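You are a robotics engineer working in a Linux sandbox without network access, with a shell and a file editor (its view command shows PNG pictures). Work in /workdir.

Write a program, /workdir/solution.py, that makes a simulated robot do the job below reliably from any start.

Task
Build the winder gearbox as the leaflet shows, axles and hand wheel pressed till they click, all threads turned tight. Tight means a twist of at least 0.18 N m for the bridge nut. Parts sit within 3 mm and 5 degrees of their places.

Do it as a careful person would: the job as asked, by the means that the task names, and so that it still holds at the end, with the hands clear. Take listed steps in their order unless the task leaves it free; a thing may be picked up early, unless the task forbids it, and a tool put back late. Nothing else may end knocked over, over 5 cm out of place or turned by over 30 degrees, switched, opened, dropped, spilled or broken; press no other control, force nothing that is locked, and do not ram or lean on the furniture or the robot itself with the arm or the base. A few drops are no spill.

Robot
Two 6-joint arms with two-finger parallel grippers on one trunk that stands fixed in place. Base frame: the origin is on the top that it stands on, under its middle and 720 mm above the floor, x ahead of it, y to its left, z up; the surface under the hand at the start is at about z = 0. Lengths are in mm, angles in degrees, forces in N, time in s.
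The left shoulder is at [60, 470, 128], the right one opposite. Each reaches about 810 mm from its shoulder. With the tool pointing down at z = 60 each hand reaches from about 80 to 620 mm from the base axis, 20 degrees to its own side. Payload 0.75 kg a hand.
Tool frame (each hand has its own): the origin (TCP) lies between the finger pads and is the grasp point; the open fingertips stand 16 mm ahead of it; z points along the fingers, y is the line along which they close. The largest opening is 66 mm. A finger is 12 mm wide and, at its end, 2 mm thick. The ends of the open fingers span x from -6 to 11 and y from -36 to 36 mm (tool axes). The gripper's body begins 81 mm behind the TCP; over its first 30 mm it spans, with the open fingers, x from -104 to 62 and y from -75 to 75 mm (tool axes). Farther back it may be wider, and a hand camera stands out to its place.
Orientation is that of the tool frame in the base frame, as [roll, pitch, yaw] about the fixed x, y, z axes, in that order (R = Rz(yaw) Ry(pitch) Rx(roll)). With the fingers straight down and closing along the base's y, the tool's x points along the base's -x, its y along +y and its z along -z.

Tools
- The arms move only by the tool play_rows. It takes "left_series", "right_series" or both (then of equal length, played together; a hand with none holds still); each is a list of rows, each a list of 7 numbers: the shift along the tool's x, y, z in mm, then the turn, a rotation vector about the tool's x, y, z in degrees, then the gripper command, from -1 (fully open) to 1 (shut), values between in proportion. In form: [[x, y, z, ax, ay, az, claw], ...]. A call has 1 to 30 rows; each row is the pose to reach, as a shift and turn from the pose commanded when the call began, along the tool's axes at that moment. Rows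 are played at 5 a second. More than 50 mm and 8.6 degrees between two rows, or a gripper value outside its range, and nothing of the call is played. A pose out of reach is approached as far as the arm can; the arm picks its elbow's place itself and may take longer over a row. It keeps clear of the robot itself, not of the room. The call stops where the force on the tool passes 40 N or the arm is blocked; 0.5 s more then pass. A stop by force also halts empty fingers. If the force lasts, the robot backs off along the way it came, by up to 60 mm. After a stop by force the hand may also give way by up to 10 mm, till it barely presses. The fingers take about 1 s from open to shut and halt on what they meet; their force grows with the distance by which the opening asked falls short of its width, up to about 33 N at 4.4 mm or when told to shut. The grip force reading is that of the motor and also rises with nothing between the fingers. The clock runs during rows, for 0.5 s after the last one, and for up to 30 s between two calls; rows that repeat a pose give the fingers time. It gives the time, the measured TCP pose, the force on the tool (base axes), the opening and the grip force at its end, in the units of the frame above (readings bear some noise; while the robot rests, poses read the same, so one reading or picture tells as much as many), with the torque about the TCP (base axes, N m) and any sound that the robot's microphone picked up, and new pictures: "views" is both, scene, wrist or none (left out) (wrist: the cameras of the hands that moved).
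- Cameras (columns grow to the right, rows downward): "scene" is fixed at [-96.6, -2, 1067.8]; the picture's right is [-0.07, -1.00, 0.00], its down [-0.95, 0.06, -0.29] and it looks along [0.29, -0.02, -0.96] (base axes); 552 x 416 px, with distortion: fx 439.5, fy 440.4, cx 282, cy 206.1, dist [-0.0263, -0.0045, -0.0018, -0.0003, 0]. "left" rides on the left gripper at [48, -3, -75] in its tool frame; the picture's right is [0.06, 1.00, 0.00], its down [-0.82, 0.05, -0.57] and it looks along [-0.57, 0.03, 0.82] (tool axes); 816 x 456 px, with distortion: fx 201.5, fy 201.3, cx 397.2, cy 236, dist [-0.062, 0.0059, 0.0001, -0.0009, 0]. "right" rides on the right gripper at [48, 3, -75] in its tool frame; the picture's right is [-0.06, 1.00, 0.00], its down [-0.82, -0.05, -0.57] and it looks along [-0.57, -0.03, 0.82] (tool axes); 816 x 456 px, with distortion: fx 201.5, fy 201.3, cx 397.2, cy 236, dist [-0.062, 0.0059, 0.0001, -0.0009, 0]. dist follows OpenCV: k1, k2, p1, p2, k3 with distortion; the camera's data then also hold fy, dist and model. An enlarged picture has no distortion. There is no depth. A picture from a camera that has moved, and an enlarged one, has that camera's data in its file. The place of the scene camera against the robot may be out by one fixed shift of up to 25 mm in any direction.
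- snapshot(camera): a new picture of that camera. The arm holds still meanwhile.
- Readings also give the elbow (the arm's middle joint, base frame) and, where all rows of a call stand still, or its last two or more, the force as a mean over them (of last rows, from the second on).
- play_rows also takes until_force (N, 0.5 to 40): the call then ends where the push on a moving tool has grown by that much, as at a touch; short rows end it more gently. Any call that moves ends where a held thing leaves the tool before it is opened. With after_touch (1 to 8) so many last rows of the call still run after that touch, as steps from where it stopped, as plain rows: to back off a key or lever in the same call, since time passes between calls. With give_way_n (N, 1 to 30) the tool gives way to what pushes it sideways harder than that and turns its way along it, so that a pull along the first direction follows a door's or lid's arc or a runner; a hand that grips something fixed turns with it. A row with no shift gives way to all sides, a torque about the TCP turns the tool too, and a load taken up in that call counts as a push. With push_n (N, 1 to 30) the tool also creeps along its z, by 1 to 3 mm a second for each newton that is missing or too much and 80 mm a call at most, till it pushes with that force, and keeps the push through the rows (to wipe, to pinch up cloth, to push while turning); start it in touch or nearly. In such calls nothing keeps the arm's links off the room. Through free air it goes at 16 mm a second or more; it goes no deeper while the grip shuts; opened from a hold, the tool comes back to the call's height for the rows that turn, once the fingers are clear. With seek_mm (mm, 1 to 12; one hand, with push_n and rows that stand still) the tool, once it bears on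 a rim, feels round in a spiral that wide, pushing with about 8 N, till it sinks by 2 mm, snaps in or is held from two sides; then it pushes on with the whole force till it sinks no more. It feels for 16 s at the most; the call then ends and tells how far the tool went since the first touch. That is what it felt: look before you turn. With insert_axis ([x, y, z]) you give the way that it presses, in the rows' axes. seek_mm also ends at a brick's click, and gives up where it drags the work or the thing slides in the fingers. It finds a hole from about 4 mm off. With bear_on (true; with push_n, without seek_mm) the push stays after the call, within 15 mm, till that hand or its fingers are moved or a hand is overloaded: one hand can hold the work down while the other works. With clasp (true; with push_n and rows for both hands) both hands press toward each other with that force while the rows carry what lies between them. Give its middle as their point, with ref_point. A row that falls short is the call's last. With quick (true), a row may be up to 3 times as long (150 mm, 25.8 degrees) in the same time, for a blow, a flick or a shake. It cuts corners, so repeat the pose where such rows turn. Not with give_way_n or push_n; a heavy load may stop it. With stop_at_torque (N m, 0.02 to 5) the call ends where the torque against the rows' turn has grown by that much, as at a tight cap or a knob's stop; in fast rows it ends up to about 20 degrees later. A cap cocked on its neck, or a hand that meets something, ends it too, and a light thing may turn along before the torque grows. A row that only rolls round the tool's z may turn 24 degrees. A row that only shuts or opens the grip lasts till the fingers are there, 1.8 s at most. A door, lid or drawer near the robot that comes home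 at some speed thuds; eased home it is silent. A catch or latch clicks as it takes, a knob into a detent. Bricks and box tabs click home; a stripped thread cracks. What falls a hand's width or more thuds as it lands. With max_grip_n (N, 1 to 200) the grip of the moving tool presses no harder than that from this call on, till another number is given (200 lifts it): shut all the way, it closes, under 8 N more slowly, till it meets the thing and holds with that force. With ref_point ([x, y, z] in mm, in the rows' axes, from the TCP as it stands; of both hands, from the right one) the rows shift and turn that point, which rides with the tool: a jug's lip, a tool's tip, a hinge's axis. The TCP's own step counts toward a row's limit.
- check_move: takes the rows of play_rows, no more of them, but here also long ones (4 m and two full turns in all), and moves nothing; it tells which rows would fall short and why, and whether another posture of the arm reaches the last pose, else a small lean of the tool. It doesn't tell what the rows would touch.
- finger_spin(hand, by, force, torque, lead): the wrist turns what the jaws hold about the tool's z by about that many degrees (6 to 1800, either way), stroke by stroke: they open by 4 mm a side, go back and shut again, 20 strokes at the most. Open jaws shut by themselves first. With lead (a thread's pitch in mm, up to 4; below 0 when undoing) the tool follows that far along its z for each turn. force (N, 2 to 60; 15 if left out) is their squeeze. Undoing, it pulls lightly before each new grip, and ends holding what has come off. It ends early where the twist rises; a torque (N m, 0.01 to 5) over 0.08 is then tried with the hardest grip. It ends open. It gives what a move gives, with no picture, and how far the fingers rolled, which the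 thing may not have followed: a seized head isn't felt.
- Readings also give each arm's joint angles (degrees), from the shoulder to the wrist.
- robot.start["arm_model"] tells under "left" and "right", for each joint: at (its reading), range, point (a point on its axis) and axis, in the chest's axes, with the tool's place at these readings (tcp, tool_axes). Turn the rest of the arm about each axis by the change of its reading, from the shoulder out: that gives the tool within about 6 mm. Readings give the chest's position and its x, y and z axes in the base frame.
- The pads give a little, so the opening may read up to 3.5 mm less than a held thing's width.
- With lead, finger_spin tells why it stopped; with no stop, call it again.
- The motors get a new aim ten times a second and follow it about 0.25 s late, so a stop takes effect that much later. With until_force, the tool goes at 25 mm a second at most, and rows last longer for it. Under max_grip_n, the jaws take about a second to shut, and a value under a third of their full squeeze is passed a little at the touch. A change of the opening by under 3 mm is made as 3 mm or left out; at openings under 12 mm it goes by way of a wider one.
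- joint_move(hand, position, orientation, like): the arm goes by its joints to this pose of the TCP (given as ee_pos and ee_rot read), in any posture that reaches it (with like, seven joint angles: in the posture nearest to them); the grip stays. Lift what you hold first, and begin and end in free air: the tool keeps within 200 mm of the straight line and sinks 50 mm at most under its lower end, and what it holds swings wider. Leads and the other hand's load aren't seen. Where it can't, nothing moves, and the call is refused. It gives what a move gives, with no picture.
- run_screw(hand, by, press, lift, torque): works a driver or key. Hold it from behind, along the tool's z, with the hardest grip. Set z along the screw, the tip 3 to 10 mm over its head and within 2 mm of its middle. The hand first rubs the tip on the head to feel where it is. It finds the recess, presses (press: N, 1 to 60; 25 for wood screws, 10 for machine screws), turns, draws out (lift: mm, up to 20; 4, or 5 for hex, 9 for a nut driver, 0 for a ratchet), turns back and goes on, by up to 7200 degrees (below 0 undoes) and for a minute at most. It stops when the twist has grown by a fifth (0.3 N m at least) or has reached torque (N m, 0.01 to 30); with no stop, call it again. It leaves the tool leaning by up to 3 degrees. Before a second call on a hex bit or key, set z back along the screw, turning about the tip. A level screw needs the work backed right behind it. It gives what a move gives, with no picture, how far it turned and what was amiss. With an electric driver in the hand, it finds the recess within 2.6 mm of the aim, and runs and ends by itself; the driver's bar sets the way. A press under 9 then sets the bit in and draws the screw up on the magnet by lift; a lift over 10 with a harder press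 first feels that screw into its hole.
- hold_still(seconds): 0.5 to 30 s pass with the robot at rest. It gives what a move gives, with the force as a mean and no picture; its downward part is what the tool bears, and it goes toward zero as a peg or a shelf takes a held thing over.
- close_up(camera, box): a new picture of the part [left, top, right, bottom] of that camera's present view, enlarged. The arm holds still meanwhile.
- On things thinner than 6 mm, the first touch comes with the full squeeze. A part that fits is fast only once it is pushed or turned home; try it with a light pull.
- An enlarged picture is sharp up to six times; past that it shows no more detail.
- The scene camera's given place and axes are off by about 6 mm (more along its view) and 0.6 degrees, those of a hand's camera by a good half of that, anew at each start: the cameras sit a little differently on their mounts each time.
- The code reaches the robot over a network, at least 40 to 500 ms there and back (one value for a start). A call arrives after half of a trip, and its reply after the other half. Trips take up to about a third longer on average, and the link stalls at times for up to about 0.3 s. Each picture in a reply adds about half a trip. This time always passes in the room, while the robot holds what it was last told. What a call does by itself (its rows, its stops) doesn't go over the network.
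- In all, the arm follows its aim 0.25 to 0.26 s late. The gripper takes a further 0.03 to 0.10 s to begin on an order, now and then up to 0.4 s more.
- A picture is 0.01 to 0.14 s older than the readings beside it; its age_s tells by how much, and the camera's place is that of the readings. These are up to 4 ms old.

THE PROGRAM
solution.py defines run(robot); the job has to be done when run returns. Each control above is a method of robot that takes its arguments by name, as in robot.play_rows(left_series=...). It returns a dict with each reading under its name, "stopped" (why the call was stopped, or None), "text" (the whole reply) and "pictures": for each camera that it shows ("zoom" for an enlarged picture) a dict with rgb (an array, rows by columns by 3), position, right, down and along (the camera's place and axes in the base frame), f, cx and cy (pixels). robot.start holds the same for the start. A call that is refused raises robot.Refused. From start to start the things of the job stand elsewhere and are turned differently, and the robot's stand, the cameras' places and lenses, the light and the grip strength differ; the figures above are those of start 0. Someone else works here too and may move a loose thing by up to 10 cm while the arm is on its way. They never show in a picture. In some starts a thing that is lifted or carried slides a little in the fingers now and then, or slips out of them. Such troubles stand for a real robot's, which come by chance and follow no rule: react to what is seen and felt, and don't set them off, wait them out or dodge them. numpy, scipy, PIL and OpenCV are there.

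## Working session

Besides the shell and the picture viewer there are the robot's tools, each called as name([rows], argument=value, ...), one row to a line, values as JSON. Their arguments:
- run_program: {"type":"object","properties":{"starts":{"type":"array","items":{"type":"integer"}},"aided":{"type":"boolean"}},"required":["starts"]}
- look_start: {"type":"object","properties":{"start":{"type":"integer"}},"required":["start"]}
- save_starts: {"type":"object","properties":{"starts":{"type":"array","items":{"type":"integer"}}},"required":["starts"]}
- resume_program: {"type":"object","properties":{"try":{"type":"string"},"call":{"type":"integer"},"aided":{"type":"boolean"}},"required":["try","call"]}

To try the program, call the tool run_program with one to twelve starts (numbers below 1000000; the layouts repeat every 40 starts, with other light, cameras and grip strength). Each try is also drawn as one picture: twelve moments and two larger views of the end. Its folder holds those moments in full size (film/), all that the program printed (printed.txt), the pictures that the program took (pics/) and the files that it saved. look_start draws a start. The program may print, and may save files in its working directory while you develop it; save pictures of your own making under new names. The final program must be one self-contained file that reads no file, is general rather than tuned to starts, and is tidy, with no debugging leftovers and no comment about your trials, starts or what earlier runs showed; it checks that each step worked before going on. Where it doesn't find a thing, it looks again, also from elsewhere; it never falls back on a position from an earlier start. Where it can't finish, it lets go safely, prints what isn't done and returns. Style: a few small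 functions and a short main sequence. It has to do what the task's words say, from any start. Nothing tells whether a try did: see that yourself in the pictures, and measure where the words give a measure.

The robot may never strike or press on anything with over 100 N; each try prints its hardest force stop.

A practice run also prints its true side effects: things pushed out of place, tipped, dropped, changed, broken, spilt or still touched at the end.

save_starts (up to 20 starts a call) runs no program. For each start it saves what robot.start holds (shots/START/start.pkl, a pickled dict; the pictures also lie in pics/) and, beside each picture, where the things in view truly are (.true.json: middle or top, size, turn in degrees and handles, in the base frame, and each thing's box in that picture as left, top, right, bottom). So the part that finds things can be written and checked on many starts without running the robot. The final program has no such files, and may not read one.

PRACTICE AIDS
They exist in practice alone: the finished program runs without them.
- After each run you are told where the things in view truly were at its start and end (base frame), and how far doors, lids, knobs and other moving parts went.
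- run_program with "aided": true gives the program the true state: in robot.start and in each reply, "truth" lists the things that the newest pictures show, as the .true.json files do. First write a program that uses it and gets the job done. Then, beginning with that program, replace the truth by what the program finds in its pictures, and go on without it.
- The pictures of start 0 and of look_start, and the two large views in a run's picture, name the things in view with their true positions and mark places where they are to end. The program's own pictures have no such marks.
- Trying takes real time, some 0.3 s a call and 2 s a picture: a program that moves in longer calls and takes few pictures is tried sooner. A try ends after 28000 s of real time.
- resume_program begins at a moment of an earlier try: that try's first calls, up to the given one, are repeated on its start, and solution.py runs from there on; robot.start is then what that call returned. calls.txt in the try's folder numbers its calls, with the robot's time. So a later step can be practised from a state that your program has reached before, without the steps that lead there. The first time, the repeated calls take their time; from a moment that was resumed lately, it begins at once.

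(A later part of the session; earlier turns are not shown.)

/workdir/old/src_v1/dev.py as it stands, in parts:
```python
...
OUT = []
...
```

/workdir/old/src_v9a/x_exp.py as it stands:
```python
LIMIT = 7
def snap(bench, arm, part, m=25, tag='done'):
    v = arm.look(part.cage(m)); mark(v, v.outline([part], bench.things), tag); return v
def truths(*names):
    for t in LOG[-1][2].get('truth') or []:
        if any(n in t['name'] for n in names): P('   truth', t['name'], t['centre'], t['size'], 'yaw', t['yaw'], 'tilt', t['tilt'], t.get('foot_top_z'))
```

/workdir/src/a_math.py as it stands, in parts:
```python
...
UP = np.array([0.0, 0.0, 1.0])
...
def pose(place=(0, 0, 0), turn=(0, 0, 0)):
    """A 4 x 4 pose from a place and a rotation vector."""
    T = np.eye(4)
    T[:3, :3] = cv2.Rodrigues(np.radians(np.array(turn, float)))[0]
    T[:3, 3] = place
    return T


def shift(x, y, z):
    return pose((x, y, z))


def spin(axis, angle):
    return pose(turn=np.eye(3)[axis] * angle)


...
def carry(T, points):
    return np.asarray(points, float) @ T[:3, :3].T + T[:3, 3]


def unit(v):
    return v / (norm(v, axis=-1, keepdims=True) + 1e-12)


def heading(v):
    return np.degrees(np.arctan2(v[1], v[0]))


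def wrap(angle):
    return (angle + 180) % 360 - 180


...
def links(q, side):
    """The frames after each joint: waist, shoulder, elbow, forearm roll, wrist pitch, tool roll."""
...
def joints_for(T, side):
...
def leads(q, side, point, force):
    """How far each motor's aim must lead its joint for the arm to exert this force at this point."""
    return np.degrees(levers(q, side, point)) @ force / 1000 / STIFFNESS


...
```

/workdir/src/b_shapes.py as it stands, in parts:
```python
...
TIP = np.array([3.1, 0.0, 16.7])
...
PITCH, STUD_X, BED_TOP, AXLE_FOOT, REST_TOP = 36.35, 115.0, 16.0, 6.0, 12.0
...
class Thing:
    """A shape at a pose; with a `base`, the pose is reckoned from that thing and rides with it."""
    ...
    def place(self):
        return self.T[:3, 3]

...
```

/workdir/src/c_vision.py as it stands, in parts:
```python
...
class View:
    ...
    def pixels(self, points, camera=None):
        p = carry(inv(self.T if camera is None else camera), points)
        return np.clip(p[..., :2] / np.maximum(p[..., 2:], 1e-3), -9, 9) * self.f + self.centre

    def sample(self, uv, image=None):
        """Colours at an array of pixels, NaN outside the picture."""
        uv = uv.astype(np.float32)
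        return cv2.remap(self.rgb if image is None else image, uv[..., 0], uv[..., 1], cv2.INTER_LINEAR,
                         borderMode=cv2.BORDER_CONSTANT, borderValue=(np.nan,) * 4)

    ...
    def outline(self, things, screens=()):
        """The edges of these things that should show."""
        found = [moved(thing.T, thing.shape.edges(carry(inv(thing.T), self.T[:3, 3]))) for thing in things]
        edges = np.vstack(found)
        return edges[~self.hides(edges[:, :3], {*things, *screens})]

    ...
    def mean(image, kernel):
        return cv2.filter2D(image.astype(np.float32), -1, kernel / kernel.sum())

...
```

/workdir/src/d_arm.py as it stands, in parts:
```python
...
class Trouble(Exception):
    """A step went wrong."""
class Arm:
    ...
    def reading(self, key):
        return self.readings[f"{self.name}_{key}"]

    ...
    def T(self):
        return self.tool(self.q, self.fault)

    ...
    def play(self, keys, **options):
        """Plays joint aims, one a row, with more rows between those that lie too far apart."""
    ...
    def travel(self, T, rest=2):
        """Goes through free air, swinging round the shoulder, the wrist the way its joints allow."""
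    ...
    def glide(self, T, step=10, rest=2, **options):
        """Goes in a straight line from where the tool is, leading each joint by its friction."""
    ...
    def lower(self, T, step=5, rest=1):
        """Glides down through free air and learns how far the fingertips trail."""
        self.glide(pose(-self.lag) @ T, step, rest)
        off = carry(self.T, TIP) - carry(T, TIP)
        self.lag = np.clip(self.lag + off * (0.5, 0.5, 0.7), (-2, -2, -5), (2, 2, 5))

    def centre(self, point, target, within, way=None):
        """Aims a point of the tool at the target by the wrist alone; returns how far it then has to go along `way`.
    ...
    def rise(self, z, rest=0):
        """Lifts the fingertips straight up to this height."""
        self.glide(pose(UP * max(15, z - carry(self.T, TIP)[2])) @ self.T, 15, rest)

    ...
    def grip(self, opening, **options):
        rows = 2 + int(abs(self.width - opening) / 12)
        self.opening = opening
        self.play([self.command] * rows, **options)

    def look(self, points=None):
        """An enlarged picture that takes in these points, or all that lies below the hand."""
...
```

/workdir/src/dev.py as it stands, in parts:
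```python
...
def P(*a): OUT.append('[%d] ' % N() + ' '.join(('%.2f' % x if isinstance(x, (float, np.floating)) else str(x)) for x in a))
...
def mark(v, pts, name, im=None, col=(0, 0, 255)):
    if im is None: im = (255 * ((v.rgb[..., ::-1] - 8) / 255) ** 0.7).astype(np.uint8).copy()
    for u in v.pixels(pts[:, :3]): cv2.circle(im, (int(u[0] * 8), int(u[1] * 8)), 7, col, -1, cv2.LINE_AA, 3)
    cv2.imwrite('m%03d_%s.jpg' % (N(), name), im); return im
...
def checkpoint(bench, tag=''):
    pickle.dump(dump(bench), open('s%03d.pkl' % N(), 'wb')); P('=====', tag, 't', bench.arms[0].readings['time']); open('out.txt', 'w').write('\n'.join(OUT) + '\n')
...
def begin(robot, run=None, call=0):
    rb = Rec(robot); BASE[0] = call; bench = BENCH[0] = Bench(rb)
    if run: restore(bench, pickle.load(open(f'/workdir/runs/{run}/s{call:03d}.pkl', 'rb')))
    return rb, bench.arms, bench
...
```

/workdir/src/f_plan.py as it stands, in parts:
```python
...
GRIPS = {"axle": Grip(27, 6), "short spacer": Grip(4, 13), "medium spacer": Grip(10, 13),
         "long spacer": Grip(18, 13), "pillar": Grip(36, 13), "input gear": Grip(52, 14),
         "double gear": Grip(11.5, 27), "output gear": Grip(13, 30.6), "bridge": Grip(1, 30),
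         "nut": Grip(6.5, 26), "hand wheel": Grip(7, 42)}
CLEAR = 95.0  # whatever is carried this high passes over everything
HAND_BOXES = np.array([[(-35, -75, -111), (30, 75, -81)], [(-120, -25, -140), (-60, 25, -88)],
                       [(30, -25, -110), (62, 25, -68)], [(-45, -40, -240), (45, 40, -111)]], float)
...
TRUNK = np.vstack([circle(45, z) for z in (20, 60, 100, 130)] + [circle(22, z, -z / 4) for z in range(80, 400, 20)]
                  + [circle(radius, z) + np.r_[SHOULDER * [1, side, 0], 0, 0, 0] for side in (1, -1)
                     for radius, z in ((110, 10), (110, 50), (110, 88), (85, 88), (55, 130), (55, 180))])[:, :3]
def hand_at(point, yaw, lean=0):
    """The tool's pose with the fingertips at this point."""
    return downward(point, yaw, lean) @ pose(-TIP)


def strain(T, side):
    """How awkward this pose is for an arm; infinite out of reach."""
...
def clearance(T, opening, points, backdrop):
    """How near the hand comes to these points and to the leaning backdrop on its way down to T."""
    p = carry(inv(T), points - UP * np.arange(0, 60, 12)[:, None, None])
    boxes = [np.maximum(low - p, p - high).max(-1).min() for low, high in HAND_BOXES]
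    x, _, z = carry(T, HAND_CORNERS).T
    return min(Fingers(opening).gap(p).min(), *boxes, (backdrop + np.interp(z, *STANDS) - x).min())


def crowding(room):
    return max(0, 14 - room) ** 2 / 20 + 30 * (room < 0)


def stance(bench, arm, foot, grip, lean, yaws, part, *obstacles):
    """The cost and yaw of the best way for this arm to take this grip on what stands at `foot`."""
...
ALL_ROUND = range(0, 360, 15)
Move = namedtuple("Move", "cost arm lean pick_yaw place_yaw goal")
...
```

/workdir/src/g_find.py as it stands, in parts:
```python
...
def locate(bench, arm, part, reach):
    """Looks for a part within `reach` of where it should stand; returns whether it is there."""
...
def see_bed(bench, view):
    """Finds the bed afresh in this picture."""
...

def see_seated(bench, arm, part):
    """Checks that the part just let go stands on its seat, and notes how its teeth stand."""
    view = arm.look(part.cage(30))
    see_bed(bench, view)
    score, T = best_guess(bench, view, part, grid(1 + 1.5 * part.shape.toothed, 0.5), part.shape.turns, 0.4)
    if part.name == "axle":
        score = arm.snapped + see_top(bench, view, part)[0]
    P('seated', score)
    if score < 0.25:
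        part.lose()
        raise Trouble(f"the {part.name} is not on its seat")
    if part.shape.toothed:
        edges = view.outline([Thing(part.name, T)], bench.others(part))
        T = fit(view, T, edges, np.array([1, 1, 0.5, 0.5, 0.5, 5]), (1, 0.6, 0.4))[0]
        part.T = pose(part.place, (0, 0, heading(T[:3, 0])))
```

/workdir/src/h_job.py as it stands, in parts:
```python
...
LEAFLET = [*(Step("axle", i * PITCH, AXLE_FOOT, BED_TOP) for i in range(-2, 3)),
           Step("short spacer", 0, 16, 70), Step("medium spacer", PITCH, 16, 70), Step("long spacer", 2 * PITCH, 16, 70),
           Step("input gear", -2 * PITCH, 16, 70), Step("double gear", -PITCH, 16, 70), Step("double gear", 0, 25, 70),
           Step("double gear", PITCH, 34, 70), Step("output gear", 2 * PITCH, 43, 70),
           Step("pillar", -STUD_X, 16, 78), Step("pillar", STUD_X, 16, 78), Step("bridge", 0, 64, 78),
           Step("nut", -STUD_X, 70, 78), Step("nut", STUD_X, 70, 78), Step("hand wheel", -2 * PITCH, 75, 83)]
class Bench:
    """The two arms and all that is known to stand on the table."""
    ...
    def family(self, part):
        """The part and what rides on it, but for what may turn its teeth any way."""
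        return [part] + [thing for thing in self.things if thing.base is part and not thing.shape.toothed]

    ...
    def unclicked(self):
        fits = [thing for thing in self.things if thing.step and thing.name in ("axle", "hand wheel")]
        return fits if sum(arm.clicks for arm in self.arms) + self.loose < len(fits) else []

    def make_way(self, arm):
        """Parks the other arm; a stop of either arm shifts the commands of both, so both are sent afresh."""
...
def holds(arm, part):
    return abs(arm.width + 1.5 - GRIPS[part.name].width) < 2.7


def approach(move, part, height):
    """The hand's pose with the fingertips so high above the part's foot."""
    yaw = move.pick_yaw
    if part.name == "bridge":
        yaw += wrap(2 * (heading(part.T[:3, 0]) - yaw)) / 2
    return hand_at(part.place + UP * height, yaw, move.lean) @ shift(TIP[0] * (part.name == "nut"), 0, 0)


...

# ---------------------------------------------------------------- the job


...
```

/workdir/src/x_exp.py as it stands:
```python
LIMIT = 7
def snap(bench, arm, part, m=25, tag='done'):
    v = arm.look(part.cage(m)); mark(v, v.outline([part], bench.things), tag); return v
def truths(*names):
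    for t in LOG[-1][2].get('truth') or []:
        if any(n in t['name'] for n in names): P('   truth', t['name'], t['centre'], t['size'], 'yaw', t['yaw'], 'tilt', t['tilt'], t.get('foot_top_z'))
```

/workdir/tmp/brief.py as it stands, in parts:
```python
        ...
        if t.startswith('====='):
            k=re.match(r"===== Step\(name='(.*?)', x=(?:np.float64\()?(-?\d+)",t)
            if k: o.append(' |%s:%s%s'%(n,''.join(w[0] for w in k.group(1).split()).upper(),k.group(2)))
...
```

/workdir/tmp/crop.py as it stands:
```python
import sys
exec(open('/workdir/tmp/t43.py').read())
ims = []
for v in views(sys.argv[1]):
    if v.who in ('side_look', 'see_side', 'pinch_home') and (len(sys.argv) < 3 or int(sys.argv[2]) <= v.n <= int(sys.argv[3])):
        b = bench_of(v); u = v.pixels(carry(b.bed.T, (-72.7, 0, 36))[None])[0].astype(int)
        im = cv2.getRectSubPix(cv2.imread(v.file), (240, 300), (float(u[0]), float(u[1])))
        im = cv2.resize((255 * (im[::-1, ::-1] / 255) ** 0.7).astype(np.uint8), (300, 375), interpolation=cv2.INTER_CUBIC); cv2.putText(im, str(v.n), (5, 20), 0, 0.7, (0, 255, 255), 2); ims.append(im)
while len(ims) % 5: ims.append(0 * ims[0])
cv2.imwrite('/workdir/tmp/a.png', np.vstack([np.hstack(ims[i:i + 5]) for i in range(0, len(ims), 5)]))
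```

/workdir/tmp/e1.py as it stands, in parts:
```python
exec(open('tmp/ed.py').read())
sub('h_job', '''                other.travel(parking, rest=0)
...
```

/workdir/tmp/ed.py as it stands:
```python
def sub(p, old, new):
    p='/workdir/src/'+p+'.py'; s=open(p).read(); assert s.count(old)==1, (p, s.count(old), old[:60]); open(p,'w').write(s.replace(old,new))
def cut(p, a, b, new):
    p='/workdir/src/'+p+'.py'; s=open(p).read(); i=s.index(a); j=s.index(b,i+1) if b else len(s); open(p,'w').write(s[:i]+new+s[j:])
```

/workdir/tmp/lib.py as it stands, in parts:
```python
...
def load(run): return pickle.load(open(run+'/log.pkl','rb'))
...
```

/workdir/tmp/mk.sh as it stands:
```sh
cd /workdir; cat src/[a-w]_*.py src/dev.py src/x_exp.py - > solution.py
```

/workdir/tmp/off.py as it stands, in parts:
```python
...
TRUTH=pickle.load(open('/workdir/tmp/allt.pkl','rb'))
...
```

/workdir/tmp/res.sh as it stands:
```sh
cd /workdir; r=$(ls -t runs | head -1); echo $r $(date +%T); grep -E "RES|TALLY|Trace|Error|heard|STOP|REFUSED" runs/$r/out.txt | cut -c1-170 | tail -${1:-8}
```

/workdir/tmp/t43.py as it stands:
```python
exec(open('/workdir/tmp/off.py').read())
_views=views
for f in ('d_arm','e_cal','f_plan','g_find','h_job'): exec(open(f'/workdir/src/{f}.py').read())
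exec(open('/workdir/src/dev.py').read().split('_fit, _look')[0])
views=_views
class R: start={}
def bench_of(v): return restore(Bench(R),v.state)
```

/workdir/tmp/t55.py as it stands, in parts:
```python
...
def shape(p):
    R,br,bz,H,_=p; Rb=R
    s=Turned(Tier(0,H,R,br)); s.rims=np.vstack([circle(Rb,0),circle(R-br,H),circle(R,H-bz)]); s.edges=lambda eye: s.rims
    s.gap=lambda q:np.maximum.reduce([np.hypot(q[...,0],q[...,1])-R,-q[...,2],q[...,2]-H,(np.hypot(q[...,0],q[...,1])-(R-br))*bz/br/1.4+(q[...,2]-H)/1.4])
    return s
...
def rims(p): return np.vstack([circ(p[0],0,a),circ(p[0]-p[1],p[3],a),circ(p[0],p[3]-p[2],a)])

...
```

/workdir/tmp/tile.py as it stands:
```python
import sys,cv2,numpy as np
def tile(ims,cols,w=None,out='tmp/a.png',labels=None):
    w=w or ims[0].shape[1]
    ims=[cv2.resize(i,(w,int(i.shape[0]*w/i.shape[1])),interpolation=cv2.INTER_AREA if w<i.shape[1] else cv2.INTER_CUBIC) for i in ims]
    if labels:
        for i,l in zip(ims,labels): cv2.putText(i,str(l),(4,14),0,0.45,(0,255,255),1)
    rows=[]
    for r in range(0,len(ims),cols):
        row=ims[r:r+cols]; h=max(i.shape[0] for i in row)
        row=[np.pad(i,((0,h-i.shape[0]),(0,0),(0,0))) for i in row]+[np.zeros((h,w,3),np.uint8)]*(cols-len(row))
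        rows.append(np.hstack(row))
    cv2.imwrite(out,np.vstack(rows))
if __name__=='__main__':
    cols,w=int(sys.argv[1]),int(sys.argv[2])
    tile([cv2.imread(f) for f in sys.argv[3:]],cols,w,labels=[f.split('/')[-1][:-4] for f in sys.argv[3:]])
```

```bash
cd /workdir && cat tmp/t97.py; python3 tmp/t97.py 2>&1 | cut -c1-170 | tail -45
```

```text
exec(open('/workdir/tmp/t43.py').read()); exec(open('/workdir/tmp/x_side.py').read())
for s in sorted(TRUTH):
    L = TRUTH[s]; g = lambda n: [t for t in L if n in t['name']]
    b = Bench(R); bed = g('gearbox bed')[0]; b.bed.at = pose((*bed['centre'][:2], 0), (0, 0, bed['yaw']))
    br = g('gearbox bridge'); ax = np.array([t['centre'][:2] for t in g('gear axle')])
    if br: b.rests = [Thing('rest', pose((*br[0]['centre'][:2], 0), (0, 0, br[0]['yaw'])))]
    if len(ax) > 1: b.rack.at = pose((*ax.mean(0), 0), (0, 0, g('gear axle')[0]['yaw']))
    b.backdrop = max(340, *(t['centre'][0] + 38 for t in L if 'leaflet' not in t['name'] and t['centre'][0] < 450))
    for step in LEAFLET:
        t = next(t for t in b.things if t.name == step.name and not t.step); t.base, t.at, t.step = b.bed, shift(step.x, 0, step.z), step
    axle, wheel = (next(t for t in b.things if t.step == LEAFLET[i]) for i in (0, -1))
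    t0 = time.time()
    try:
        c, p, yaw, l, turn, lean, room, slant, extra = two_hands(b, axle, wheel)
        print(s, axle.place[:2].round(), bed['yaw'], 'cost %.1f' % c, p.name, 'yaw %.0f' % wrap(yaw), 'slant', slant, 'room %.0f' % room, joints_for(beside(axle.place, yaw), p.side).round(), '| A', turn, lean, '%.1f' % extra, 'bd', b.backdrop, '%.1fs' % (time.time() - t0))
    except ValueError as e: print(s, axle.place[:2].round(), 'none')
0 [228. 107.] -102.0 cost 3.8 left yaw 158 slant 10 room 65 [ -92.   19.  134.   96.   59. -150.] | A 300 30 0.4 bd 393.0 1.2s
1 [310.  45.] -91.0 cost 1.8 right yaw 169 slant 10 room 12 [ 84.  56.  59. -65.  84. 114.] | A 165 -10 0.2 bd 438.0 1.9s
2 [290.  75.] -88.0 cost 4.3 left yaw 162 slant 20 room 50 [ -82.   24.  123.   98.   55. -144.] | A 300 30 0.5 bd 443.0 1.9s
3 [ 239. -180.] 144.0 cost 2.4 left yaw 54 slant 0 room 8 [-59.  61.  49. -71.  61.  99.] | A 240 10 0.0 bd 423.0 0.8s
4 [259. -80.] 86.0 cost 4.2 right yaw -164 slant 20 room 35 [ 88.  24. 124. -91.  59. 144.] | A 60 30 0.5 bd 393.0 2.6s
5 [293.  93.] -103.0 cost 4.3 left yaw 147 slant 20 room 52 [ -75.   18.  136.  125.   48. -157.] | A 285 30 0.3 bd 440.0 1.0s
6 [182. -29.] 90.0 cost 2.7 right yaw -20 slant 20 room 10 [  51.   42.   86.   59.   88. -132.] | A 150 10 0.2 bd 388.0 6.6s
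7 [320. -28.] -96.0 cost 3.0 left yaw 154 slant 20 room 30 [ -78.   34.  103.   99.   47. -132.] | A 165 -10 0.5 bd 441.0 2.4s
8 [288.  60.] -91.0 cost 4.2 left yaw 159 slant 20 room 47 [ -82.   25.  122.  100.   54. -144.] | A 300 30 0.4 bd 441.0 2.1s
9 [240. 122.] -87.0 cost 4.8 left yaw 163 slant 20 room 67 [ -91.   19.  134.   92.   61. -150.] | A 300 40 0.4 bd 381.0 1.7s
10 [ 185. -106.] 56.0 cost 2.7 right yaw -44 slant 10 room 41 [  41.   26.  121.   72.   72. -144.] | A 105 20 0.0 bd 444.0 4.6s
11 [265.  88.] -95.0 cost 3.9 left yaw 165 slant 10 room 41 [ -87.   24.  125.   91.   59. -145.] | A 300 30 0.7 bd 423.0 1.6s
12 [207. 114.] -93.0 cost 4.2 left yaw 167 slant 10 room 37 [ -97.   22.  129.   82.   66. -147.] | A 300 40 0.4 bd 379.0 1.5s
13 [202. 124.] -90.0 cost 4.3 left yaw 170 slant 10 room 37 [ -99.   22.  128.   78.   68. -148.] | A 300 40 0.5 bd 394.0 1.4s
14 [226. -91.] 69.0 cost 3.1 right yaw -41 slant 20 room 25 [  39.   31.  108.   66.   77. -139.] | A 105 20 0.0 bd 420.0 3.1s
15 [262.  75.] -91.0 cost 4.2 left yaw 159 slant 20 room 44 [ -86.   23.  126.   98.   56. -146.] | A 300 30 0.4 bd 446.0 2.1s
16 [295.  63.] -90.0 cost 4.1 left yaw 160 slant 20 room 51 [ -81.   25.  122.  100.   54. -143.] | A 300 30 0.4 bd 443.0 2.0s
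17 [ 236. -110.] 71.0 cost 3.1 right yaw -29 slant 10 room 20 [  38.   36.   99.   56.   87. -140.] | A 120 20 0.5 bd 431.0 2.6s
18 [306. 100.] -92.0 cost 3.2 right yaw 178 slant 0 room 5 [ 85.  62.  46. -67.  80. 105.] | A 150 -10 0.0 bd 445.0 1.2s
19 [245.  51.] -87.0 cost 3.7 left yaw 163 slant 20 room 19 [ -90.   27.  118.   88.   60. -140.] | A 315 20 0.5 bd 411.0 3.1s
20 [295. -37.] -90.0 cost 3.4 left yaw 150 slant 30 room 30 [ -81.   33.  104.  102.   46. -133.] | A 180 -10 0.3 bd 453.0 2.7s
21 [ 229. -132.] -148.0 cost 3.0 left yaw 122 slant 0 room 27 [ -81.   37.   97.  127.   27. -141.] | A 285 10 0.2 bd 442.0 1.8s
22 [255. 123.] -72.0 cost 5.4 left yaw 168 slant 30 room 53 [ -89.   21.  130.   89.   62. -148.] | A 300 40 0.6 bd 443.0 1.8s
23 [244. -25.] -140.0 cost 2.5 right yaw -50 slant 0 room 9 [  44.   35.  102.   75.   70. -133.] | A 120 10 0.0 bd 431.0 2.0s
24 [ 221. -103.] -100.0 cost 4.5 right yaw 0 slant 10 room 3 [  46.   47.   77.   43.  107. -141.] | A 150 30 0.3 bd 429.0 3.0s
25 [257.  92.] -93.0 cost 4.2 left yaw 167 slant 10 room 35 [ -88.   24.  124.   88.   61. -144.] | A 300 40 0.5 bd 389.0 1.6s
26 [264. -97.] 97.0 cost 4.0 right yaw -163 slant 10 room 50 [ 86.  22. 128. -94.  58. 147.] | A 60 30 0.7 bd 410.0 1.1s
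27 [258. 110.] -99.0 cost 4.3 left yaw 161 slant 10 room 67 [ -87.   20.  132.   97.   58. -150.] | A 300 40 0.4 bd 384.0 1.0s
28 [277.  48.] -87.0 cost 4.1 left yaw 163 slant 20 room 39 [ -85.   28.  117.   92.   57. -140.] | A 300 30 0.4 bd 435.0 2.3s
29 [280.  55.] -87.0 cost 4.1 left yaw 163 slant 20 room 42 [ -84.   27.  118.   93.   57. -141.] | A 300 30 0.4 bd 418.0 2.3s
30 [301.  71.] -93.0 cost 3.5 right yaw 177 slant 0 room 3 [ 85.  55.  60. -68.  78. 112.] | A 150 -10 0.1 bd 441.0 1.3s
31 [303.  62.] -85.0 cost 2.3 right yaw 175 slant 10 room 4 [ 85.  55.  60. -67.  79. 113.] | A 150 -10 0.1 bd 443.0 2.0s
32 [249. -22.] 102.0 cost 2.8 right yaw -158 slant 10 room 18 [ 88.  28. 115. -92.  56. 139.] | A 30 10 0.7 bd 443.0 2.7s
33 [293.  50.] -85.0 cost 4.3 left yaw 155 slant 30 room 52 [ -80.   25.  122.  105.   51. -145.] | A 300 20 0.5 bd 440.0 2.1s
34 [287.  33.] -85.0 cost 3.8 left yaw 165 slant 20 room 21 [ -84.   30.  111.   89.   58. -137.] | A 315 20 0.7 bd 444.0 2.5s
35 [294.  71.] -91.0 cost 4.2 left yaw 169 slant 10 room 41 [ -83.   27.  117.   89.   60. -140.] | A 300 40 0.5 bd 443.0 1.6s
36 [175.  39.] -37.0 cost 2.3 left yaw 63 slant 10 room 40 [-52.  23. 126. -98.  56. 145.] | A 255 10 0.0 bd 438.0 3.8s
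37 [312.  62.] -92.0 cost 2.5 right yaw 168 slant 10 room 12 [ 84.  61.  48. -65.  87. 110.] | A 150 -10 0.1 bd 435.0 1.6s
38 [121. -85.] -9.0 cost 3.0 left yaw 81 slant 0 room 13 [ -76.   28.  115. -139.   33.  154.] | A 255 10 0.0 bd 443.0 1.8s
39 [ 106. -112.] 83.0 cost 3.1 right yaw -17 slant 10 room 32 [  53.   29.  114.   59.   82. -145.] | A 135 20 0.4 bd 402.0 3.3s
```

```bash
cd /workdir && cat > tmp/t108.py <<'EOF'
exec(open('/workdir/tmp/t43.py').read())
known=('spacer','gear','pillar','bridge','nut','hand wheel')
for s in sorted(TRUTH):
    L=TRUTH[s]; bd=max(340, *(t['centre'][0] + 38 for t in L if 'leaflet' not in t['name'] and t['centre'][0] < 450))
    print(s,bd,[(t['name'],t['centre'],t['size'],t['yaw']) for t in L if not any(k in t['name'] for k in known) or 'cover' in t['name']])
EOF
python3 tmp/t108.py | cut -c1-220 | head -42; ls shots | head -3; ls shots/6 shots/6/pics
```

```text
0 393.0 []
1 438.0 []
2 443.0 []
3 423.0 []
4 393.0 []
5 440.0 []
6 388.0 []
7 441.0 []
8 441.0 []
9 381.0 []
10 444.0 []
11 423.0 []
12 379.0 []
13 394.0 []
14 420.0 []
15 446.0 []
16 443.0 []
17 431.0 []
18 445.0 []
19 411.0 []
20 453.0 []
21 442.0 []
22 443.0 []
23 431.0 []
24 429.0 []
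25 389.0 []
26 410.0 []
27 384.0 []
28 435.0 []
29 418.0 []
30 441.0 []
31 443.0 []
32 443.0 []
33 440.0 []
34 444.0 []
35 443.0 []
36 438.0 []
37 435.0 []
38 443.0 []
39 402.0 []
0
1
10
shots/6:
pics
start.pkl

shots/6/pics:
000_left.json
000_left.png
000_left.true.json
000_right.json
000_right.png
000_right.true.json
000_scene.json
000_scene.png
000_scene.true.json
```

```bash
cd /workdir && grep -l "leaflet" shots/*/pics/*.true.json | wc -l; python3 - <<'EOF'
import json,glob,pickle
seen=set()
for f in sorted(glob.glob('/workdir/runs/0*/log.pkl')):
    run=f.split('/')[-2]; s=int(run.split('start')[1])%40
    if s in seen: continue
    try: L=pickle.load(open(f,'rb'))
    except Exception: continue
    got={}
    for c,k,r in L:
        for t in r.get('truth') or []:
            if not any(x in t['name'] for x in ('spacer','gear','pillar','bridge','hand wheel','axle')): got[t['name']]=(t['centre'],t['size'],t['yaw'])
    if got: seen.add(s); print(run,got)
EOF
python3 tmp/tile.py 4 450 shots/{6,10,14,17,23,24,39,11}/pics/000_scene.png
```

```text
0
027_start0 {'leaflet': ([489.0, 125.0, 133.0], [420.0, 193.0, 265.0], -90.0)}
```

View /workdir/tmp/a.png

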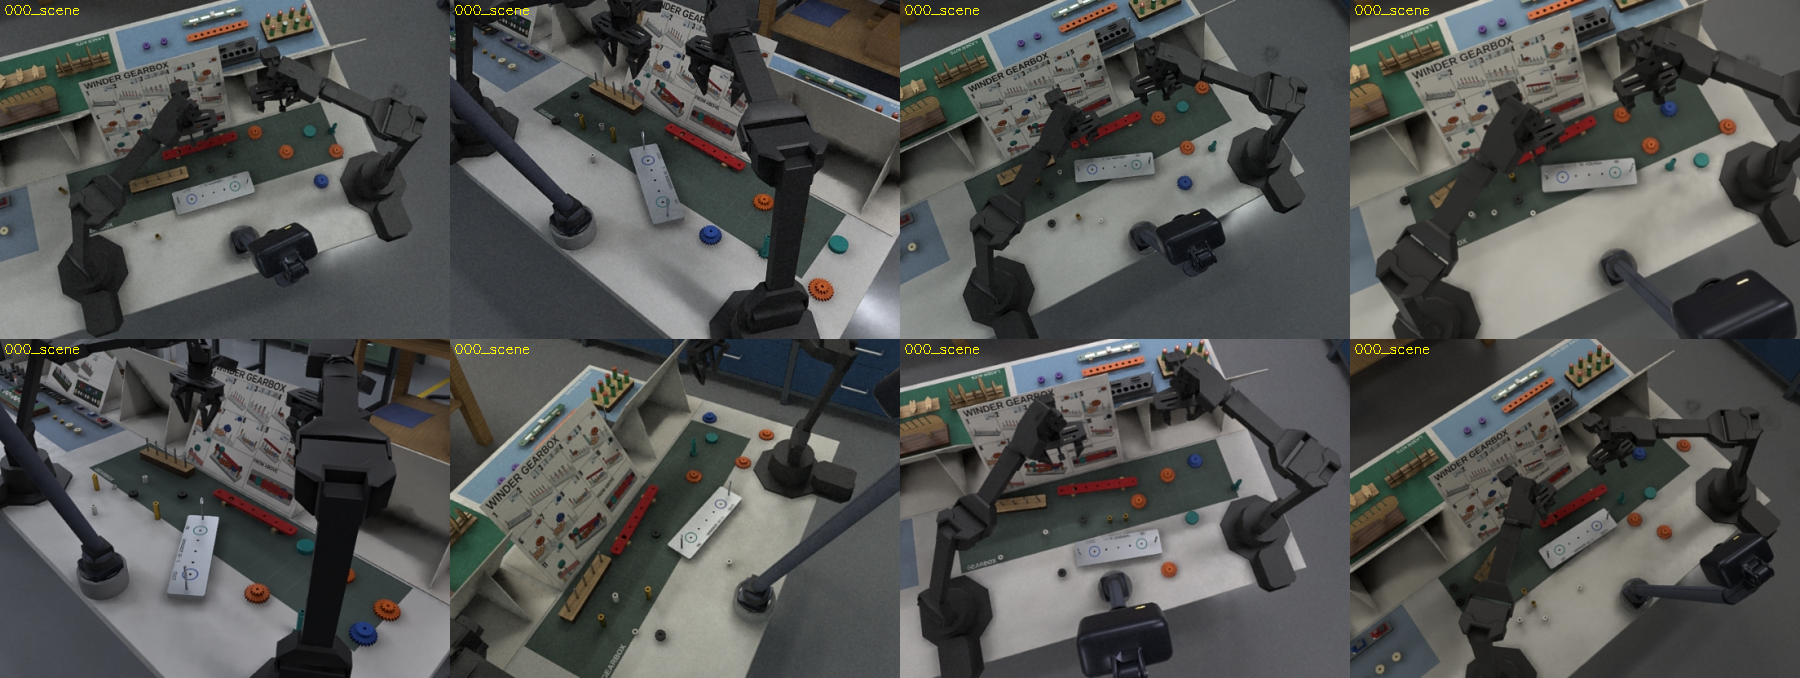

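```bash
cd /workdir && cat >> src/f_plan.py <<'EOF'


SIDE_LEAN, PINCH_HEIGHT, STANDBY, GEAR_LIFT = 65, 21, 30, 37
HAND_POINTS = np.vstack([list(product(*np.linspace(*box, 5).T)) for box in HAND_BOXES]
                        + [list(product((-28, 28), (-32, 32), (-50, -65)))])
Team = namedtuple("Team", "cost pincher yaw lift")


def beside(foot, yaw, back=0):
    """The hand's pose from the side, so far short of pinching an axle that stands at `foot`."""
    return hand_at(foot + UP * PINCH_HEIGHT + spin(2, yaw)[:3, 0] * (back - 2), yaw, SIDE_LEAN)


def team_up(bench, axle, wheel):
    """The handiest way for one hand to pinch an axle from the side while the other holds its gear up by the wheel."""
    low = np.vstack([TRUNK] + [carry(thing.T, thing.shape.rims[:, :3]) for thing in (bench.rack, *bench.rests)])
    best = Team(np.inf, None, None, None)
    for (pincher, lifter), flank, slant in product((bench.arms, bench.arms[::-1]), (1, -1), range(-10, 41, 10)):
        yaw = heading(bench.bed.T[:3, 0]) + flank * (90 + slant)
        poses = [beside(axle.place, yaw, back) for back in (0, STANDBY)]
        cost = max(strain(T, pincher.side) for T in poses) + abs(slant - 15) / 15
        if cost < best.cost:
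            elbow, wrist = (frame[:3, 3] for frame in links(joints_for(poses[1], pincher.side), pincher.side)[2:4])
            room = min(*(clearance(T, 14, low, bench.backdrop + 10) for T in poses),
                       norm(np.linspace(elbow, wrist, 12)[:, None] - TRUNK, axis=2).min() - 35)
            cost += crowding(room)
        for lean in range(-40, 41, 10) if cost < best.cost else ():
            extra, turn = stance(bench, lifter, wheel.place + UP * GEAR_LIFT, GRIPS[wheel.name], lean, ALL_ROUND, wheel,
                                 carry(poses[0], HAND_POINTS))
            if cost + extra + abs(lean) / 20 < best.cost:
                best = Team(cost + extra + abs(lean) / 20, pincher, yaw, Move(extra, lifter, lean, turn, turn, None))
                best_room = room, slant
    if best.cost == np.inf:
        raise Trouble("the hands do not reach the axle under the input gear")
    P('team', best.cost, best.pincher.name, wrap(best.yaw), best_room, best.lift[2:4])
    return best
EOF
cat > tmp/t97.py <<'EOF'
exec(open('/workdir/tmp/t43.py').read())
for s in sorted(TRUTH):
    L = TRUTH[s]; g = lambda n: [t for t in L if n in t['name']]
    b = Bench(R); bed = g('gearbox bed')[0]; b.bed.at = pose((*bed['centre'][:2], 0), (0, 0, bed['yaw']))
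    br = g('gearbox bridge'); ax = np.array([t['centre'][:2] for t in g('gear axle')])
    if br: b.rests = [Thing('rest', pose((*br[0]['centre'][:2], 0), (0, 0, br[0]['yaw'])))]
    if len(ax) > 1: b.rack.at = pose((*ax.mean(0), 0), (0, 0, g('gear axle')[0]['yaw']))
    b.backdrop = max(340, *(t['centre'][0] + 38 for t in L if 'leaflet' not in t['name'] and t['centre'][0] < 450))
    for step in LEAFLET:
        t = next(t for t in b.things if t.name == step.name and not t.step); t.base, t.at, t.step = b.bed, shift(step.x, 0, step.z), step
    axle, wheel = (next(t for t in b.things if t.step == LEAFLET[i]) for i in (0, -1))
    t0 = time.time()
    try:
        team = team_up(b, axle, wheel)
        print(s, axle.place[:2].round(), bed['yaw'], OUT[-1][4:], joints_for(beside(axle.place, team.yaw), team.pincher.side).round(), 'bd', b.backdrop, '%.1fs' % (time.time() - t0))
    except Trouble as e: print(s, axle.place[:2].round(), 'none')
EOF
python3 tmp/t97.py | sed 's/np.float64//' | cut -c1-170
```

```text
0 [228. 107.] -102.0  team 4.09 left 148.00 ((68.66225339547967), 20) (30, 285) [ -89.   17.  140.  111.   54. -156.] bd 393.0 0.8s
1 [310.  45.] -91.0  team 2.15 right 169.00 ((14.604120300450234), 10) (-10, 165) [ 84.  56.  59. -65.  84. 114.] bd 438.0 1.5s
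2 [290.  75.] -88.0  team 4.09 left 162.00 ((52.99574168708614), 20) (30, 300) [ -82.   25.  123.   98.   55. -145.] bd 443.0 1.0s
3 [ 239. -180.] 144.0  team 3.17 left 64.00 ((22.49938155223174), -10) (10, 240) [-61.  54.  63. -79.  49. 105.] bd 423.0 0.4s
4 [259. -80.] 86.0  team 4.09 right -164.00 ((37.058438148706045), 20) (30, 60) [ 88.  25. 124. -91.  59. 144.] bd 393.0 1.7s
5 [293.  93.] -103.0  team 4.15 left 147.00 ((53.3885710869327), 20) (30, 285) [ -75.   19.  136.  125.   48. -157.] bd 440.0 0.6s
6 [182. -29.] 90.0  team 4.26 right -140.00 ((18.981064868762658), 40) (10, 60) [  95.   23.  128. -109.   51.  149.] bd 388.0 3.3s
7 [320. -28.] -96.0  team 2.86 left 154.00 ((30.21534971243304), 20) (-10, 165) [ -78.   34.  103.  100.   47. -133.] bd 441.0 1.6s
8 [288.  60.] -91.0  team 3.99 left 159.00 ((49.689040132468676), 20) (30, 300) [ -82.   25.  122.  100.   54. -144.] bd 441.0 1.2s
9 [240. 122.] -87.0  team 4.64 left 163.00 ((66.52013624363445), 20) (40, 300) [ -91.   20.  134.   92.   61. -151.] bd 381.0 1.0s
10 [ 185. -106.] 56.0  team 3.08 right -44.00 ((41.39883126767543), 10) (20, 105) [  41.   26.  121.   72.   72. -145.] bd 444.0 2.2s
11 [265.  88.] -95.0  team 4.18 left 155.00 ((72.27471504660448), 20) (30, 300) [ -84.   21.  132.  105.   54. -150.] bd 423.0 1.1s
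12 [207. 114.] -93.0  team 4.09 left 157.00 ((64.34456711453652), 20) (30, 300) [ -96.   19.  136.   94.   60. -152.] bd 379.0 1.3s
13 [202. 124.] -90.0  team 4.29 left 160.00 ((49.41429288709608), 20) (30, 300) [ -98.   19.  136.   89.   62. -152.] bd 394.0 1.2s
14 [226. -91.] 69.0  team 3.68 right -51.00 ((24.574950586515058), 30) (20, 105) [  39.   28.  117.   75.   70. -142.] bd 420.0 2.4s
15 [262.  75.] -91.0  team 4.00 left 159.00 ((43.9877728083714), 20) (30, 300) [ -86.   23.  126.   98.   56. -146.] bd 446.0 1.3s
16 [295.  63.] -90.0  team 3.99 left 160.00 ((53.96724721347613), 20) (30, 300) [ -81.   25.  122.  100.   54. -144.] bd 443.0 1.3s
17 [ 236. -110.] 71.0  team 4.02 right -49.00 ((24.11354953858114), 30) (20, 105) [  35.   28.  116.   70.   73. -142.] bd 431.0 2.3s
18 [306. 100.] -92.0  team 5.01 left 168.00 ((64.78167339254131), 10) (40, 300) [ -80.   24.  124.   94.   58. -145.] bd 445.0 1.1s
19 [245.  51.] -87.0  team 3.50 left 163.00 ((20.798761389304417), 20) (20, 315) [ -90.   27.  118.   88.   60. -141.] bd 411.0 1.7s
20 [295. -37.] -90.0  team 3.32 left 150.00 ((30.19827944891952), 30) (-10, 180) [ -81.   34.  104.  102.   46. -134.] bd 453.0 1.4s
21 [ 229. -132.] -148.0  team 3.39 left 92.00 ((68.87319931248669), 30) (10, 255) [ -68.   37.   98. -135.   25.  146.] bd 442.0 2.0s
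22 [255. 123.] -72.0  team 4.90 left 58.00 ((13.75900343185782), 40) (30, 255) [-32.  26. 121. -75.  69. 144.] bd 443.0 0.8s
23 [244. -25.] -140.0  team 3.73 right -60.00 ((23.72265757587917), -10) (10, 105) [  45.   31.  110.   84.   62. -136.] bd 431.0 1.5s
24 [ 221. -103.] -100.0  team 4.11 left 130.00 ((17.28837050966895), 40) (10, 300) [ -85.   35.  102.  116.   35. -137.] bd 429.0 1.2s
25 [257.  92.] -93.0  team 4.12 left 157.00 ((52.502817831510825), 20) (30, 300) [ -86.   21.  131.  101.   56. -150.] bd 389.0 1.1s
26 [264. -97.] 97.0  team 4.36 right -163.00 ((50.27616938578831), 10) (30, 60) [ 86.  22. 128. -95.  58. 147.] bd 410.0 0.8s
27 [258. 110.] -99.0  team 4.64 left 151.00 ((66.54649834847326), 20) (30, 285) [ -84.   18.  139.  113.   53. -156.] bd 384.0 0.7s
28 [277.  48.] -87.0  team 3.94 left 163.00 ((40.8600579936744), 20) (30, 300) [ -85.   28.  117.   92.   57. -140.] bd 435.0 1.6s
29 [280.  55.] -87.0  team 3.96 left 163.00 ((42.226811475096426), 20) (30, 300) [ -84.   27.  118.   93.   57. -141.] bd 418.0 1.5s
30 [301.  71.] -93.0  team 4.23 left 157.00 ((57.031572489312495), 20) (30, 300) [ -79.   24.  125.  106.   51. -147.] bd 441.0 0.9s
31 [303.  62.] -85.0  team 4.27 left 165.00 ((53.634625398615924), 20) (30, 300) [ -81.   27.  118.   94.   56. -141.] bd 443.0 1.2s
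32 [249. -22.] 102.0  team 3.02 right -148.00 ((31.344517753660412), 20) (10, 45) [  86.   26.  122. -107.   50.  145.] bd 443.0 2.0s
33 [293.  50.] -85.0  team 4.22 left 165.00 ((39.45532503212186), 20) (30, 300) [ -83.   28.  115.   92.   57. -139.] bd 440.0 1.5s
34 [287.  33.] -85.0  team 3.60 left 165.00 ((21.481671714592565), 20) (20, 315) [ -84.   30.  111.   90.   58. -137.] bd 444.0 1.7s
35 [294.  71.] -91.0  team 4.09 left 159.00 ((57.290535009384996), 20) (30, 300) [ -81.   24.  124.  102.   53. -146.] bd 443.0 1.0s
36 [175.  39.] -37.0  team 2.62 left 63.00 ((40.00162541729472), 10) (10, 255) [-52.  24. 126. -98.  56. 146.] bd 438.0 1.5s
37 [312.  62.] -92.0  team 2.81 right 168.00 ((14.44799062377728), 10) (-10, 150) [ 84.  61.  48. -65.  87. 110.] bd 435.0 1.3s
38 [121. -85.] -9.0  team 3.60 left 81.00 ((12.942136072854595), 0) (10, 255) [ -76.   29.  115. -140.   33.  155.] bd 443.0 1.3s
39 [ 106. -112.] 83.0  team 3.20 right -27.00 ((40.50719816419044), 20) (20, 120) [  51.   26.  121.   66.   75. -147.] bd 402.0 3.6s
```

```bash
cd /workdir && python3 - <<'EOF'
exec(open('tmp/ed.py').read())
sub('f_plan', '''    low = np.vstack([TRUNK] + [carry(thing.T, thing.shape.rims[:, :3]) for thing in (bench.rack, *bench.rests)])
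''', '''    low = np.vstack([TRUNK] + [carry(thing.T, thing.shape.rims[:, :3]) for thing in bench.things + bench.rests
                               if thing.name in ("rack", "rest", "pillar")])
''')
sub('g_find', '''def see_seated(''', '''def see_from_side(bench, arm):
    """Finds the bed from beside the input gear; returns how high above its seat that gear's teal begins."""
    x = LEAFLET[0].x
    view = arm.look(carry(bench.bed.T, list(product((x - 70, x + 120), [0], (-15, 75)))))
    see_bed(bench, view)
    foot, heights = carry(bench.bed.T, (x, 0, BED_TOP)), np.arange(2, 46)
    front = foot + 12 * unit((view.T[:3, 3] - foot) * [1, 1, 0]) + UP * heights[:, None]
    red, green, _ = (view.sample(view.pixels(front)[None])[0] / view.white).T
    teal = green > 1.3 * red
    height = heights[np.argmax(np.cumsum(teal[::-1] - 0.5)[::-1])]
    mark(view, np.vstack([view.outline(bench.family(bench.bed), bench.things)[:, :3], front[teal]]), 'side')
    P('RES side', 'tip', carry(inv(bench.bed.T), carry(arm.T, TIP)) - (x, 0, 0), 'w', arm.width, 'gear', height)
    return height


def see_seated(''')
sub('h_job', '''# ---------------------------------------------------------------- the job
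''', '''class Pinch:
    """Presses the axle under the input gear home: one hand lifts the gear by its wheel, the other pinches the axle."""

    def __init__(self, bench, axle):
        self.bench, self.axle, self.wheel = bench, axle, next(thing for thing in bench.things if thing.name == "hand wheel")
        _, self.arm, self.yaw, self.lift = team_up(bench, axle, self.wheel)
        self.outward = spin(2, self.yaw)[:3, 0]

    def go(self, back, above=0, step=4):
        """Brings the fingertips so far short of the axle; returns how high the gear is."""
        self.arm.glide(pose(UP * above) @ beside(self.axle.place, self.yaw, back), step, rest=3)
        height = see_from_side(self.bench, self.arm)
        if back < STANDBY:
            self.arm.centre(TIP, carry(beside(self.axle.place, self.yaw, back), TIP), 1.2, self.outward)
        return height

    def come_beside(self):
        self.bench.make_way(self.arm)
        self.arm.opening = 13
        self.arm.travel(pose(UP * 100) @ beside(self.axle.place, self.yaw, STANDBY), rest=0)
        self.go(STANDBY, 40, 15)
        return self.go(STANDBY, 5, 10)

    def lift_gear(self):
        arm, wheel, seat = self.lift.arm, self.wheel, self.wheel.at
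        arm.opening = 54
        arm.travel(approach(self.lift, wheel, 60), rest=4)
        for reach, height, step in ((8, 23, 10), (3, 6, 5)):
            locate(self.bench, arm, wheel, reach)
            arm.lower(approach(self.lift, wheel, height), step, rest=3)
        wheel.at = seat
        arm.grip(0, max_grip_n=3)
        arm.glide(pose(UP * GEAR_LIFT) @ arm.T, step=3)
        arm.play([arm.repose])

    def bear_down(self):
        """Feels for the hole with the pinched axle, in case it came up with the gear, and pushes it in."""
        arm = self.arm
        base, floor = arm.repose, carry(arm.T, TIP)[2] - 5
        q0, tip0 = arm.q, carry(arm.T, TIP)
        for down, aside in (*product([3], (0, 3, -3, 0)), *product(range(6, 28, 3), [0])):
            if arm.snapped or carry(arm.T, TIP)[2] < floor:
                break
            arm.play([base + arm.leads(carry(arm.T, TIP), aside * self.outward - down * UP)] * 3)
            P('RES', down, aside, (arm.q - q0), (carry(arm.T, TIP) - tip0) @ spin(2, self.yaw)[:3, :3], arm.reading('ft_force'), arm.width)
        arm.play([arm.repose] * 2)

    def once(self):
        arm, lifter = self.arm, self.lift.arm
        self.lift_gear()
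        arm.snapped = False
        if self.go(20) > 30:
            self.go(9)
            self.go(0)
            arm.grip(0)
        see_from_side(self.bench, arm)
        lifter.grip(54, max_grip_n=200)
        if holds(arm, self.axle):
            self.bear_down()
        see_from_side(self.bench, arm)
        arm.grip(13)
        return self.go(STANDBY)


# ---------------------------------------------------------------- the job
''')
EOF
cat > tmp/x_p.py <<'EOF'
def knock(bench, p):
    arm = p.lift.arm; arm.opening = 54
    arm.travel(approach(p.lift, p.wheel, 40), rest=0); arm.lower(approach(p.lift, p.wheel, 8), 8)
    for s in (8, 10, 12):
        if bench.unclicked(): break
        arm.glide(approach(p.lift, p.wheel, 8) @ shift(0, s, 0), 2)
    arm.glide(approach(p.lift, p.wheel, 8), 3); arm.rise(150)
def series(bench, n):
    axle = next(t for t in bench.things if t.step == LEAFLET[0])
    p = Pinch(bench, axle); p.come_beside()
    for i in range(n):
        if not bench.unclicked(): knock(bench, p); P('RES knocked', bool(bench.unclicked()))
        h = p.once(); P('RES ======= round', i, 'gear', h, 'loose', bool(bench.unclicked()))
        checkpoint(bench, 'round')
        if h > 5: break
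EOF
cat > tmp/p.sh <<'EOF'
cd /workdir; (cat tmp/x_p.py; cat <<EOT
@guarded
def run(robot):
    rb, arms, bench = begin(robot, '$1', $2)
    for arm in arms:
        if carry(arm.T, TIP)[2] < CLEAR + 50: arm.rise(CLEAR + 60)
    series(bench, $3)
EOT
) | sh tmp/mk.sh
EOF
sed -i "s/'side_look', 'see_side'/'side_look', 'see_from_side'/" tmp/crop.py; sh tmp/p.sh 075_start11 826 3
```

```text
(no output)
```

resume_program(try="075_start11", call=826)

```text
start 11: the program ran to its end; ended at 2162 s after 103 calls; force stops 0; side effects: none; picture: runs/081_start11/film.png
truly, at the start (base frame, mm): gearbox bed middle [259.0, 16.0, 39.0], turned -95.0 degrees; short spacer middle [131.0, 115.0, 4.0], turned 46.0 degrees; medium spacer middle [124.0, 254.0, 9.0], turned -97.0 degrees; long spacer middle [166.0, 318.0, 13.0], turned -7.0 degrees; input gear middle [272.0, -182.0, 34.0], turned 105.0 degrees; double gear middle [193.0, -171.0, 9.0], turned -115.0 degrees; double gear middle [292.0, -497.0, 9.0], turned 39.0 degrees; double gear middle [98.0, -216.0, 9.0], turned -129.0 degrees; output gear middle [368.0, -351.0, 10.0], turned -104.0 degrees; pillar middle [224.0, 257.0, 24.0], turned -29.0 degrees; pillar middle [176.0, 257.0, 24.0], turned 68.0 degrees; gearbox bridge middle [355.0, -43.0, 15.0], turned -97.0 degrees; gear axle middle [348.0, 328.0, 38.0], turned -71.0 degrees; gear axle middle [360.0, 292.0, 38.0], turned -71.0 degrees; gear axle middle [373.0, 256.0, 38.0], turned -71.0 degrees; gear axle middle [385.0, 220.0, 38.0], turned -71.0 degrees
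truly, at the end (base frame, mm): gearbox bed middle [259.0, 14.0, 39.0], turned -95.0 degrees; short spacer middle [259.0, 14.0, 20.0], turned 32.0 degrees; medium spacer middle [256.0, -22.0, 25.0], turned -112.0 degrees; input gear middle [265.0, 86.0, 50.0], turned 55.0 degrees; double gear middle [262.0, 50.0, 25.0], turned -95.0 degrees; double gear middle [256.0, -22.0, 42.0], turned 101.0 degrees; double gear middle [259.0, 14.0, 33.0], turned -125.0 degrees; output gear middle [253.0, -59.0, 53.0], turned -132.0 degrees; pillar middle [268.0, 128.0, 40.0], turned 61.0 degrees; gearbox bridge middle [259.0, 15.0, 67.0], turned -95.0 degrees; gear axle middle [259.0, 14.0, 38.0], turned 26.0 degrees; gear axle middle [262.0, 50.0, 38.0], turned 18.0 degrees; bridge nut middle [249.0, -101.0, 77.0], turned -28.0 degrees; bridge nut middle [268.0, 129.0, 77.0], turned -171.0 degrees; hand wheel middle [265.0, 86.0, 83.0], turned 164.0 degrees; bridge rest middle [355.0, -43.0, 6.0], turned -97.0 degrees
```

```bash
cd /workdir && sh tmp/res.sh 80; python3 tmp/crop.py 081_start11
```

```text
081_start11 01:51:20
[831] RES side tip [ -4.41 -27.53  66.26] w 12.90 gear 2
[833] RES side tip [ -6.59 -28.03  30.04] w 12.90 gear 2
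[844] RES side tip [ -1.05 -17.9   26.32] w 12.90 gear 32
[848] RES side tip [ 1.12 -6.48 28.16] w 12.90 gear 32
[852] RES side tip [-0.15  2.23 24.66] w 12.90 gear 30
[856] heard: snap
[857] RES side tip [ 0.78  3.54 27.2 ] w 4.40 gear 29
[860] RES side tip [ 0.87  3.67 27.19] w 4.40 gear 25
[863] RES side tip [ -6.76 -28.11  26.89] w 12.60 gear 2
[863] RES ======= round 0 gear 2 loose False
[866] heard: pop
[868] RES knocked True
[878] RES side tip [ -2.36 -17.84  25.66] w 12.60 gear 37
[882] RES side tip [-0.14 -5.29 27.08] w 12.60 gear 32
[884] RES side tip [ 1.97  3.36 26.74] w 12.60 gear 31
[887] RES side tip [ 0.88  4.11 27.71] w 4.60 gear 31
[889] RES 3 0 [ 0.02 -0.02  0.07  0.13 -0.06 -0.07] [-0.   0.  -0.1] [-0.1, -3.5, 1.4] 4.60
[890] RES 3 3 [-0.02 -0.01  0.09  0.11 -0.03 -0.06] [ 0.22 -0.05 -0.2 ] [2.1, -4.1, 1.1] 4.40
[891] RES 3 -3 [ 0.06 -0.01  0.07  0.25 -0.11  0.03] [-0.25  0.15 -0.09] [-3.0, -5.0, -0.2] 4.40
[892] RES 3 0 [ 0.07 -0.01  0.05  0.16 -0.07  0.01] [-0.29 -0.08 -0.1 ] [-0.2, -3.8, 1.4] 4.40
[893] RES 6 0 [ 0.05 -0.02  0.09  0.17 -0.07 -0.08] [-0.17 -0.15 -0.1 ] [-0.5, 3.3, 8.3] 4.40
[894] RES 9 0 [ 0.05  0.01  0.09  0.19 -0.07 -0.12] [-0.17 -0.16 -0.3 ] [0.3, -0.6, 7.3] 4.40
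[895] heard: snap
[895] RES 12 0 [ 0.11  0.06  0.07  0.22 -0.33 -0.17] [-0.18  0.17 -1.22] [1.6, -3.7, 9.2] 4.60
[897] RES side tip [ 1.02  3.96 26.37] w 4.40 gear 26
[899] heard: pop
[900] RES side tip [ -6.24 -27.98  27.93] w 12.60 gear 2
[900] RES ======= round 1 gear 2 loose True
[910] RES side tip [ -3.05 -18.78  26.9 ] w 12.60 gear 31
[912] RES side tip [-0.85 -6.86 26.9 ] w 12.60 gear 30
[914] RES side tip [ 1.32  1.27 26.59] w 12.60 gear 29
[917] RES side tip [ 0.74  1.27 26.37] w 4.40 gear 30
[919] RES 3 0 [ 0.   -0.02 -0.08 -0.21 -0.04  0.15] [ 0.03  0.02 -0.01] [0.2, 2.4, 2.3] 4.20
[920] RES 3 3 [-0.01  0.01 -0.04 -0.1   0.05 -0.05] [ 0.03 -0.1  -0.  ] [2.2, 0.0, 4.1] 4.20
[921] RES 3 -3 [-0.02  0.05 -0.1  -0.12  0.04 -0.01] [-0.05  0.2  -0.  ] [-3.5, 2.2, 2.0] 4.80
[922] RES 3 0 [ 0.02 -0.01 -0.09 -0.18 -0.06  0.08] [-0.09  0.1  -0.01] [-1.2, 4.1, 3.8] 4.80
[923] RES 6 0 [ 0.    0.03 -0.07 -0.09  0.02 -0.1 ] [-0.12  0.08 -0.  ] [-1.5, 3.9, 8.4] 4.80
[924] heard: snap
[924] RES 9 0 [ 0.01 -0.   -0.04 -0.08  0.01 -0.14] [-0.09 -0.01  0.1 ] [-2.7, -1.1, 9.3] 4.80
[926] RES side tip [ 0.5   1.24 26.35] w 4.80 gear 30
[929] RES side tip [ -7.06 -27.41  26.65] w 12.80 gear 2
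[929] RES ======= round 2 gear 2 loose False
```

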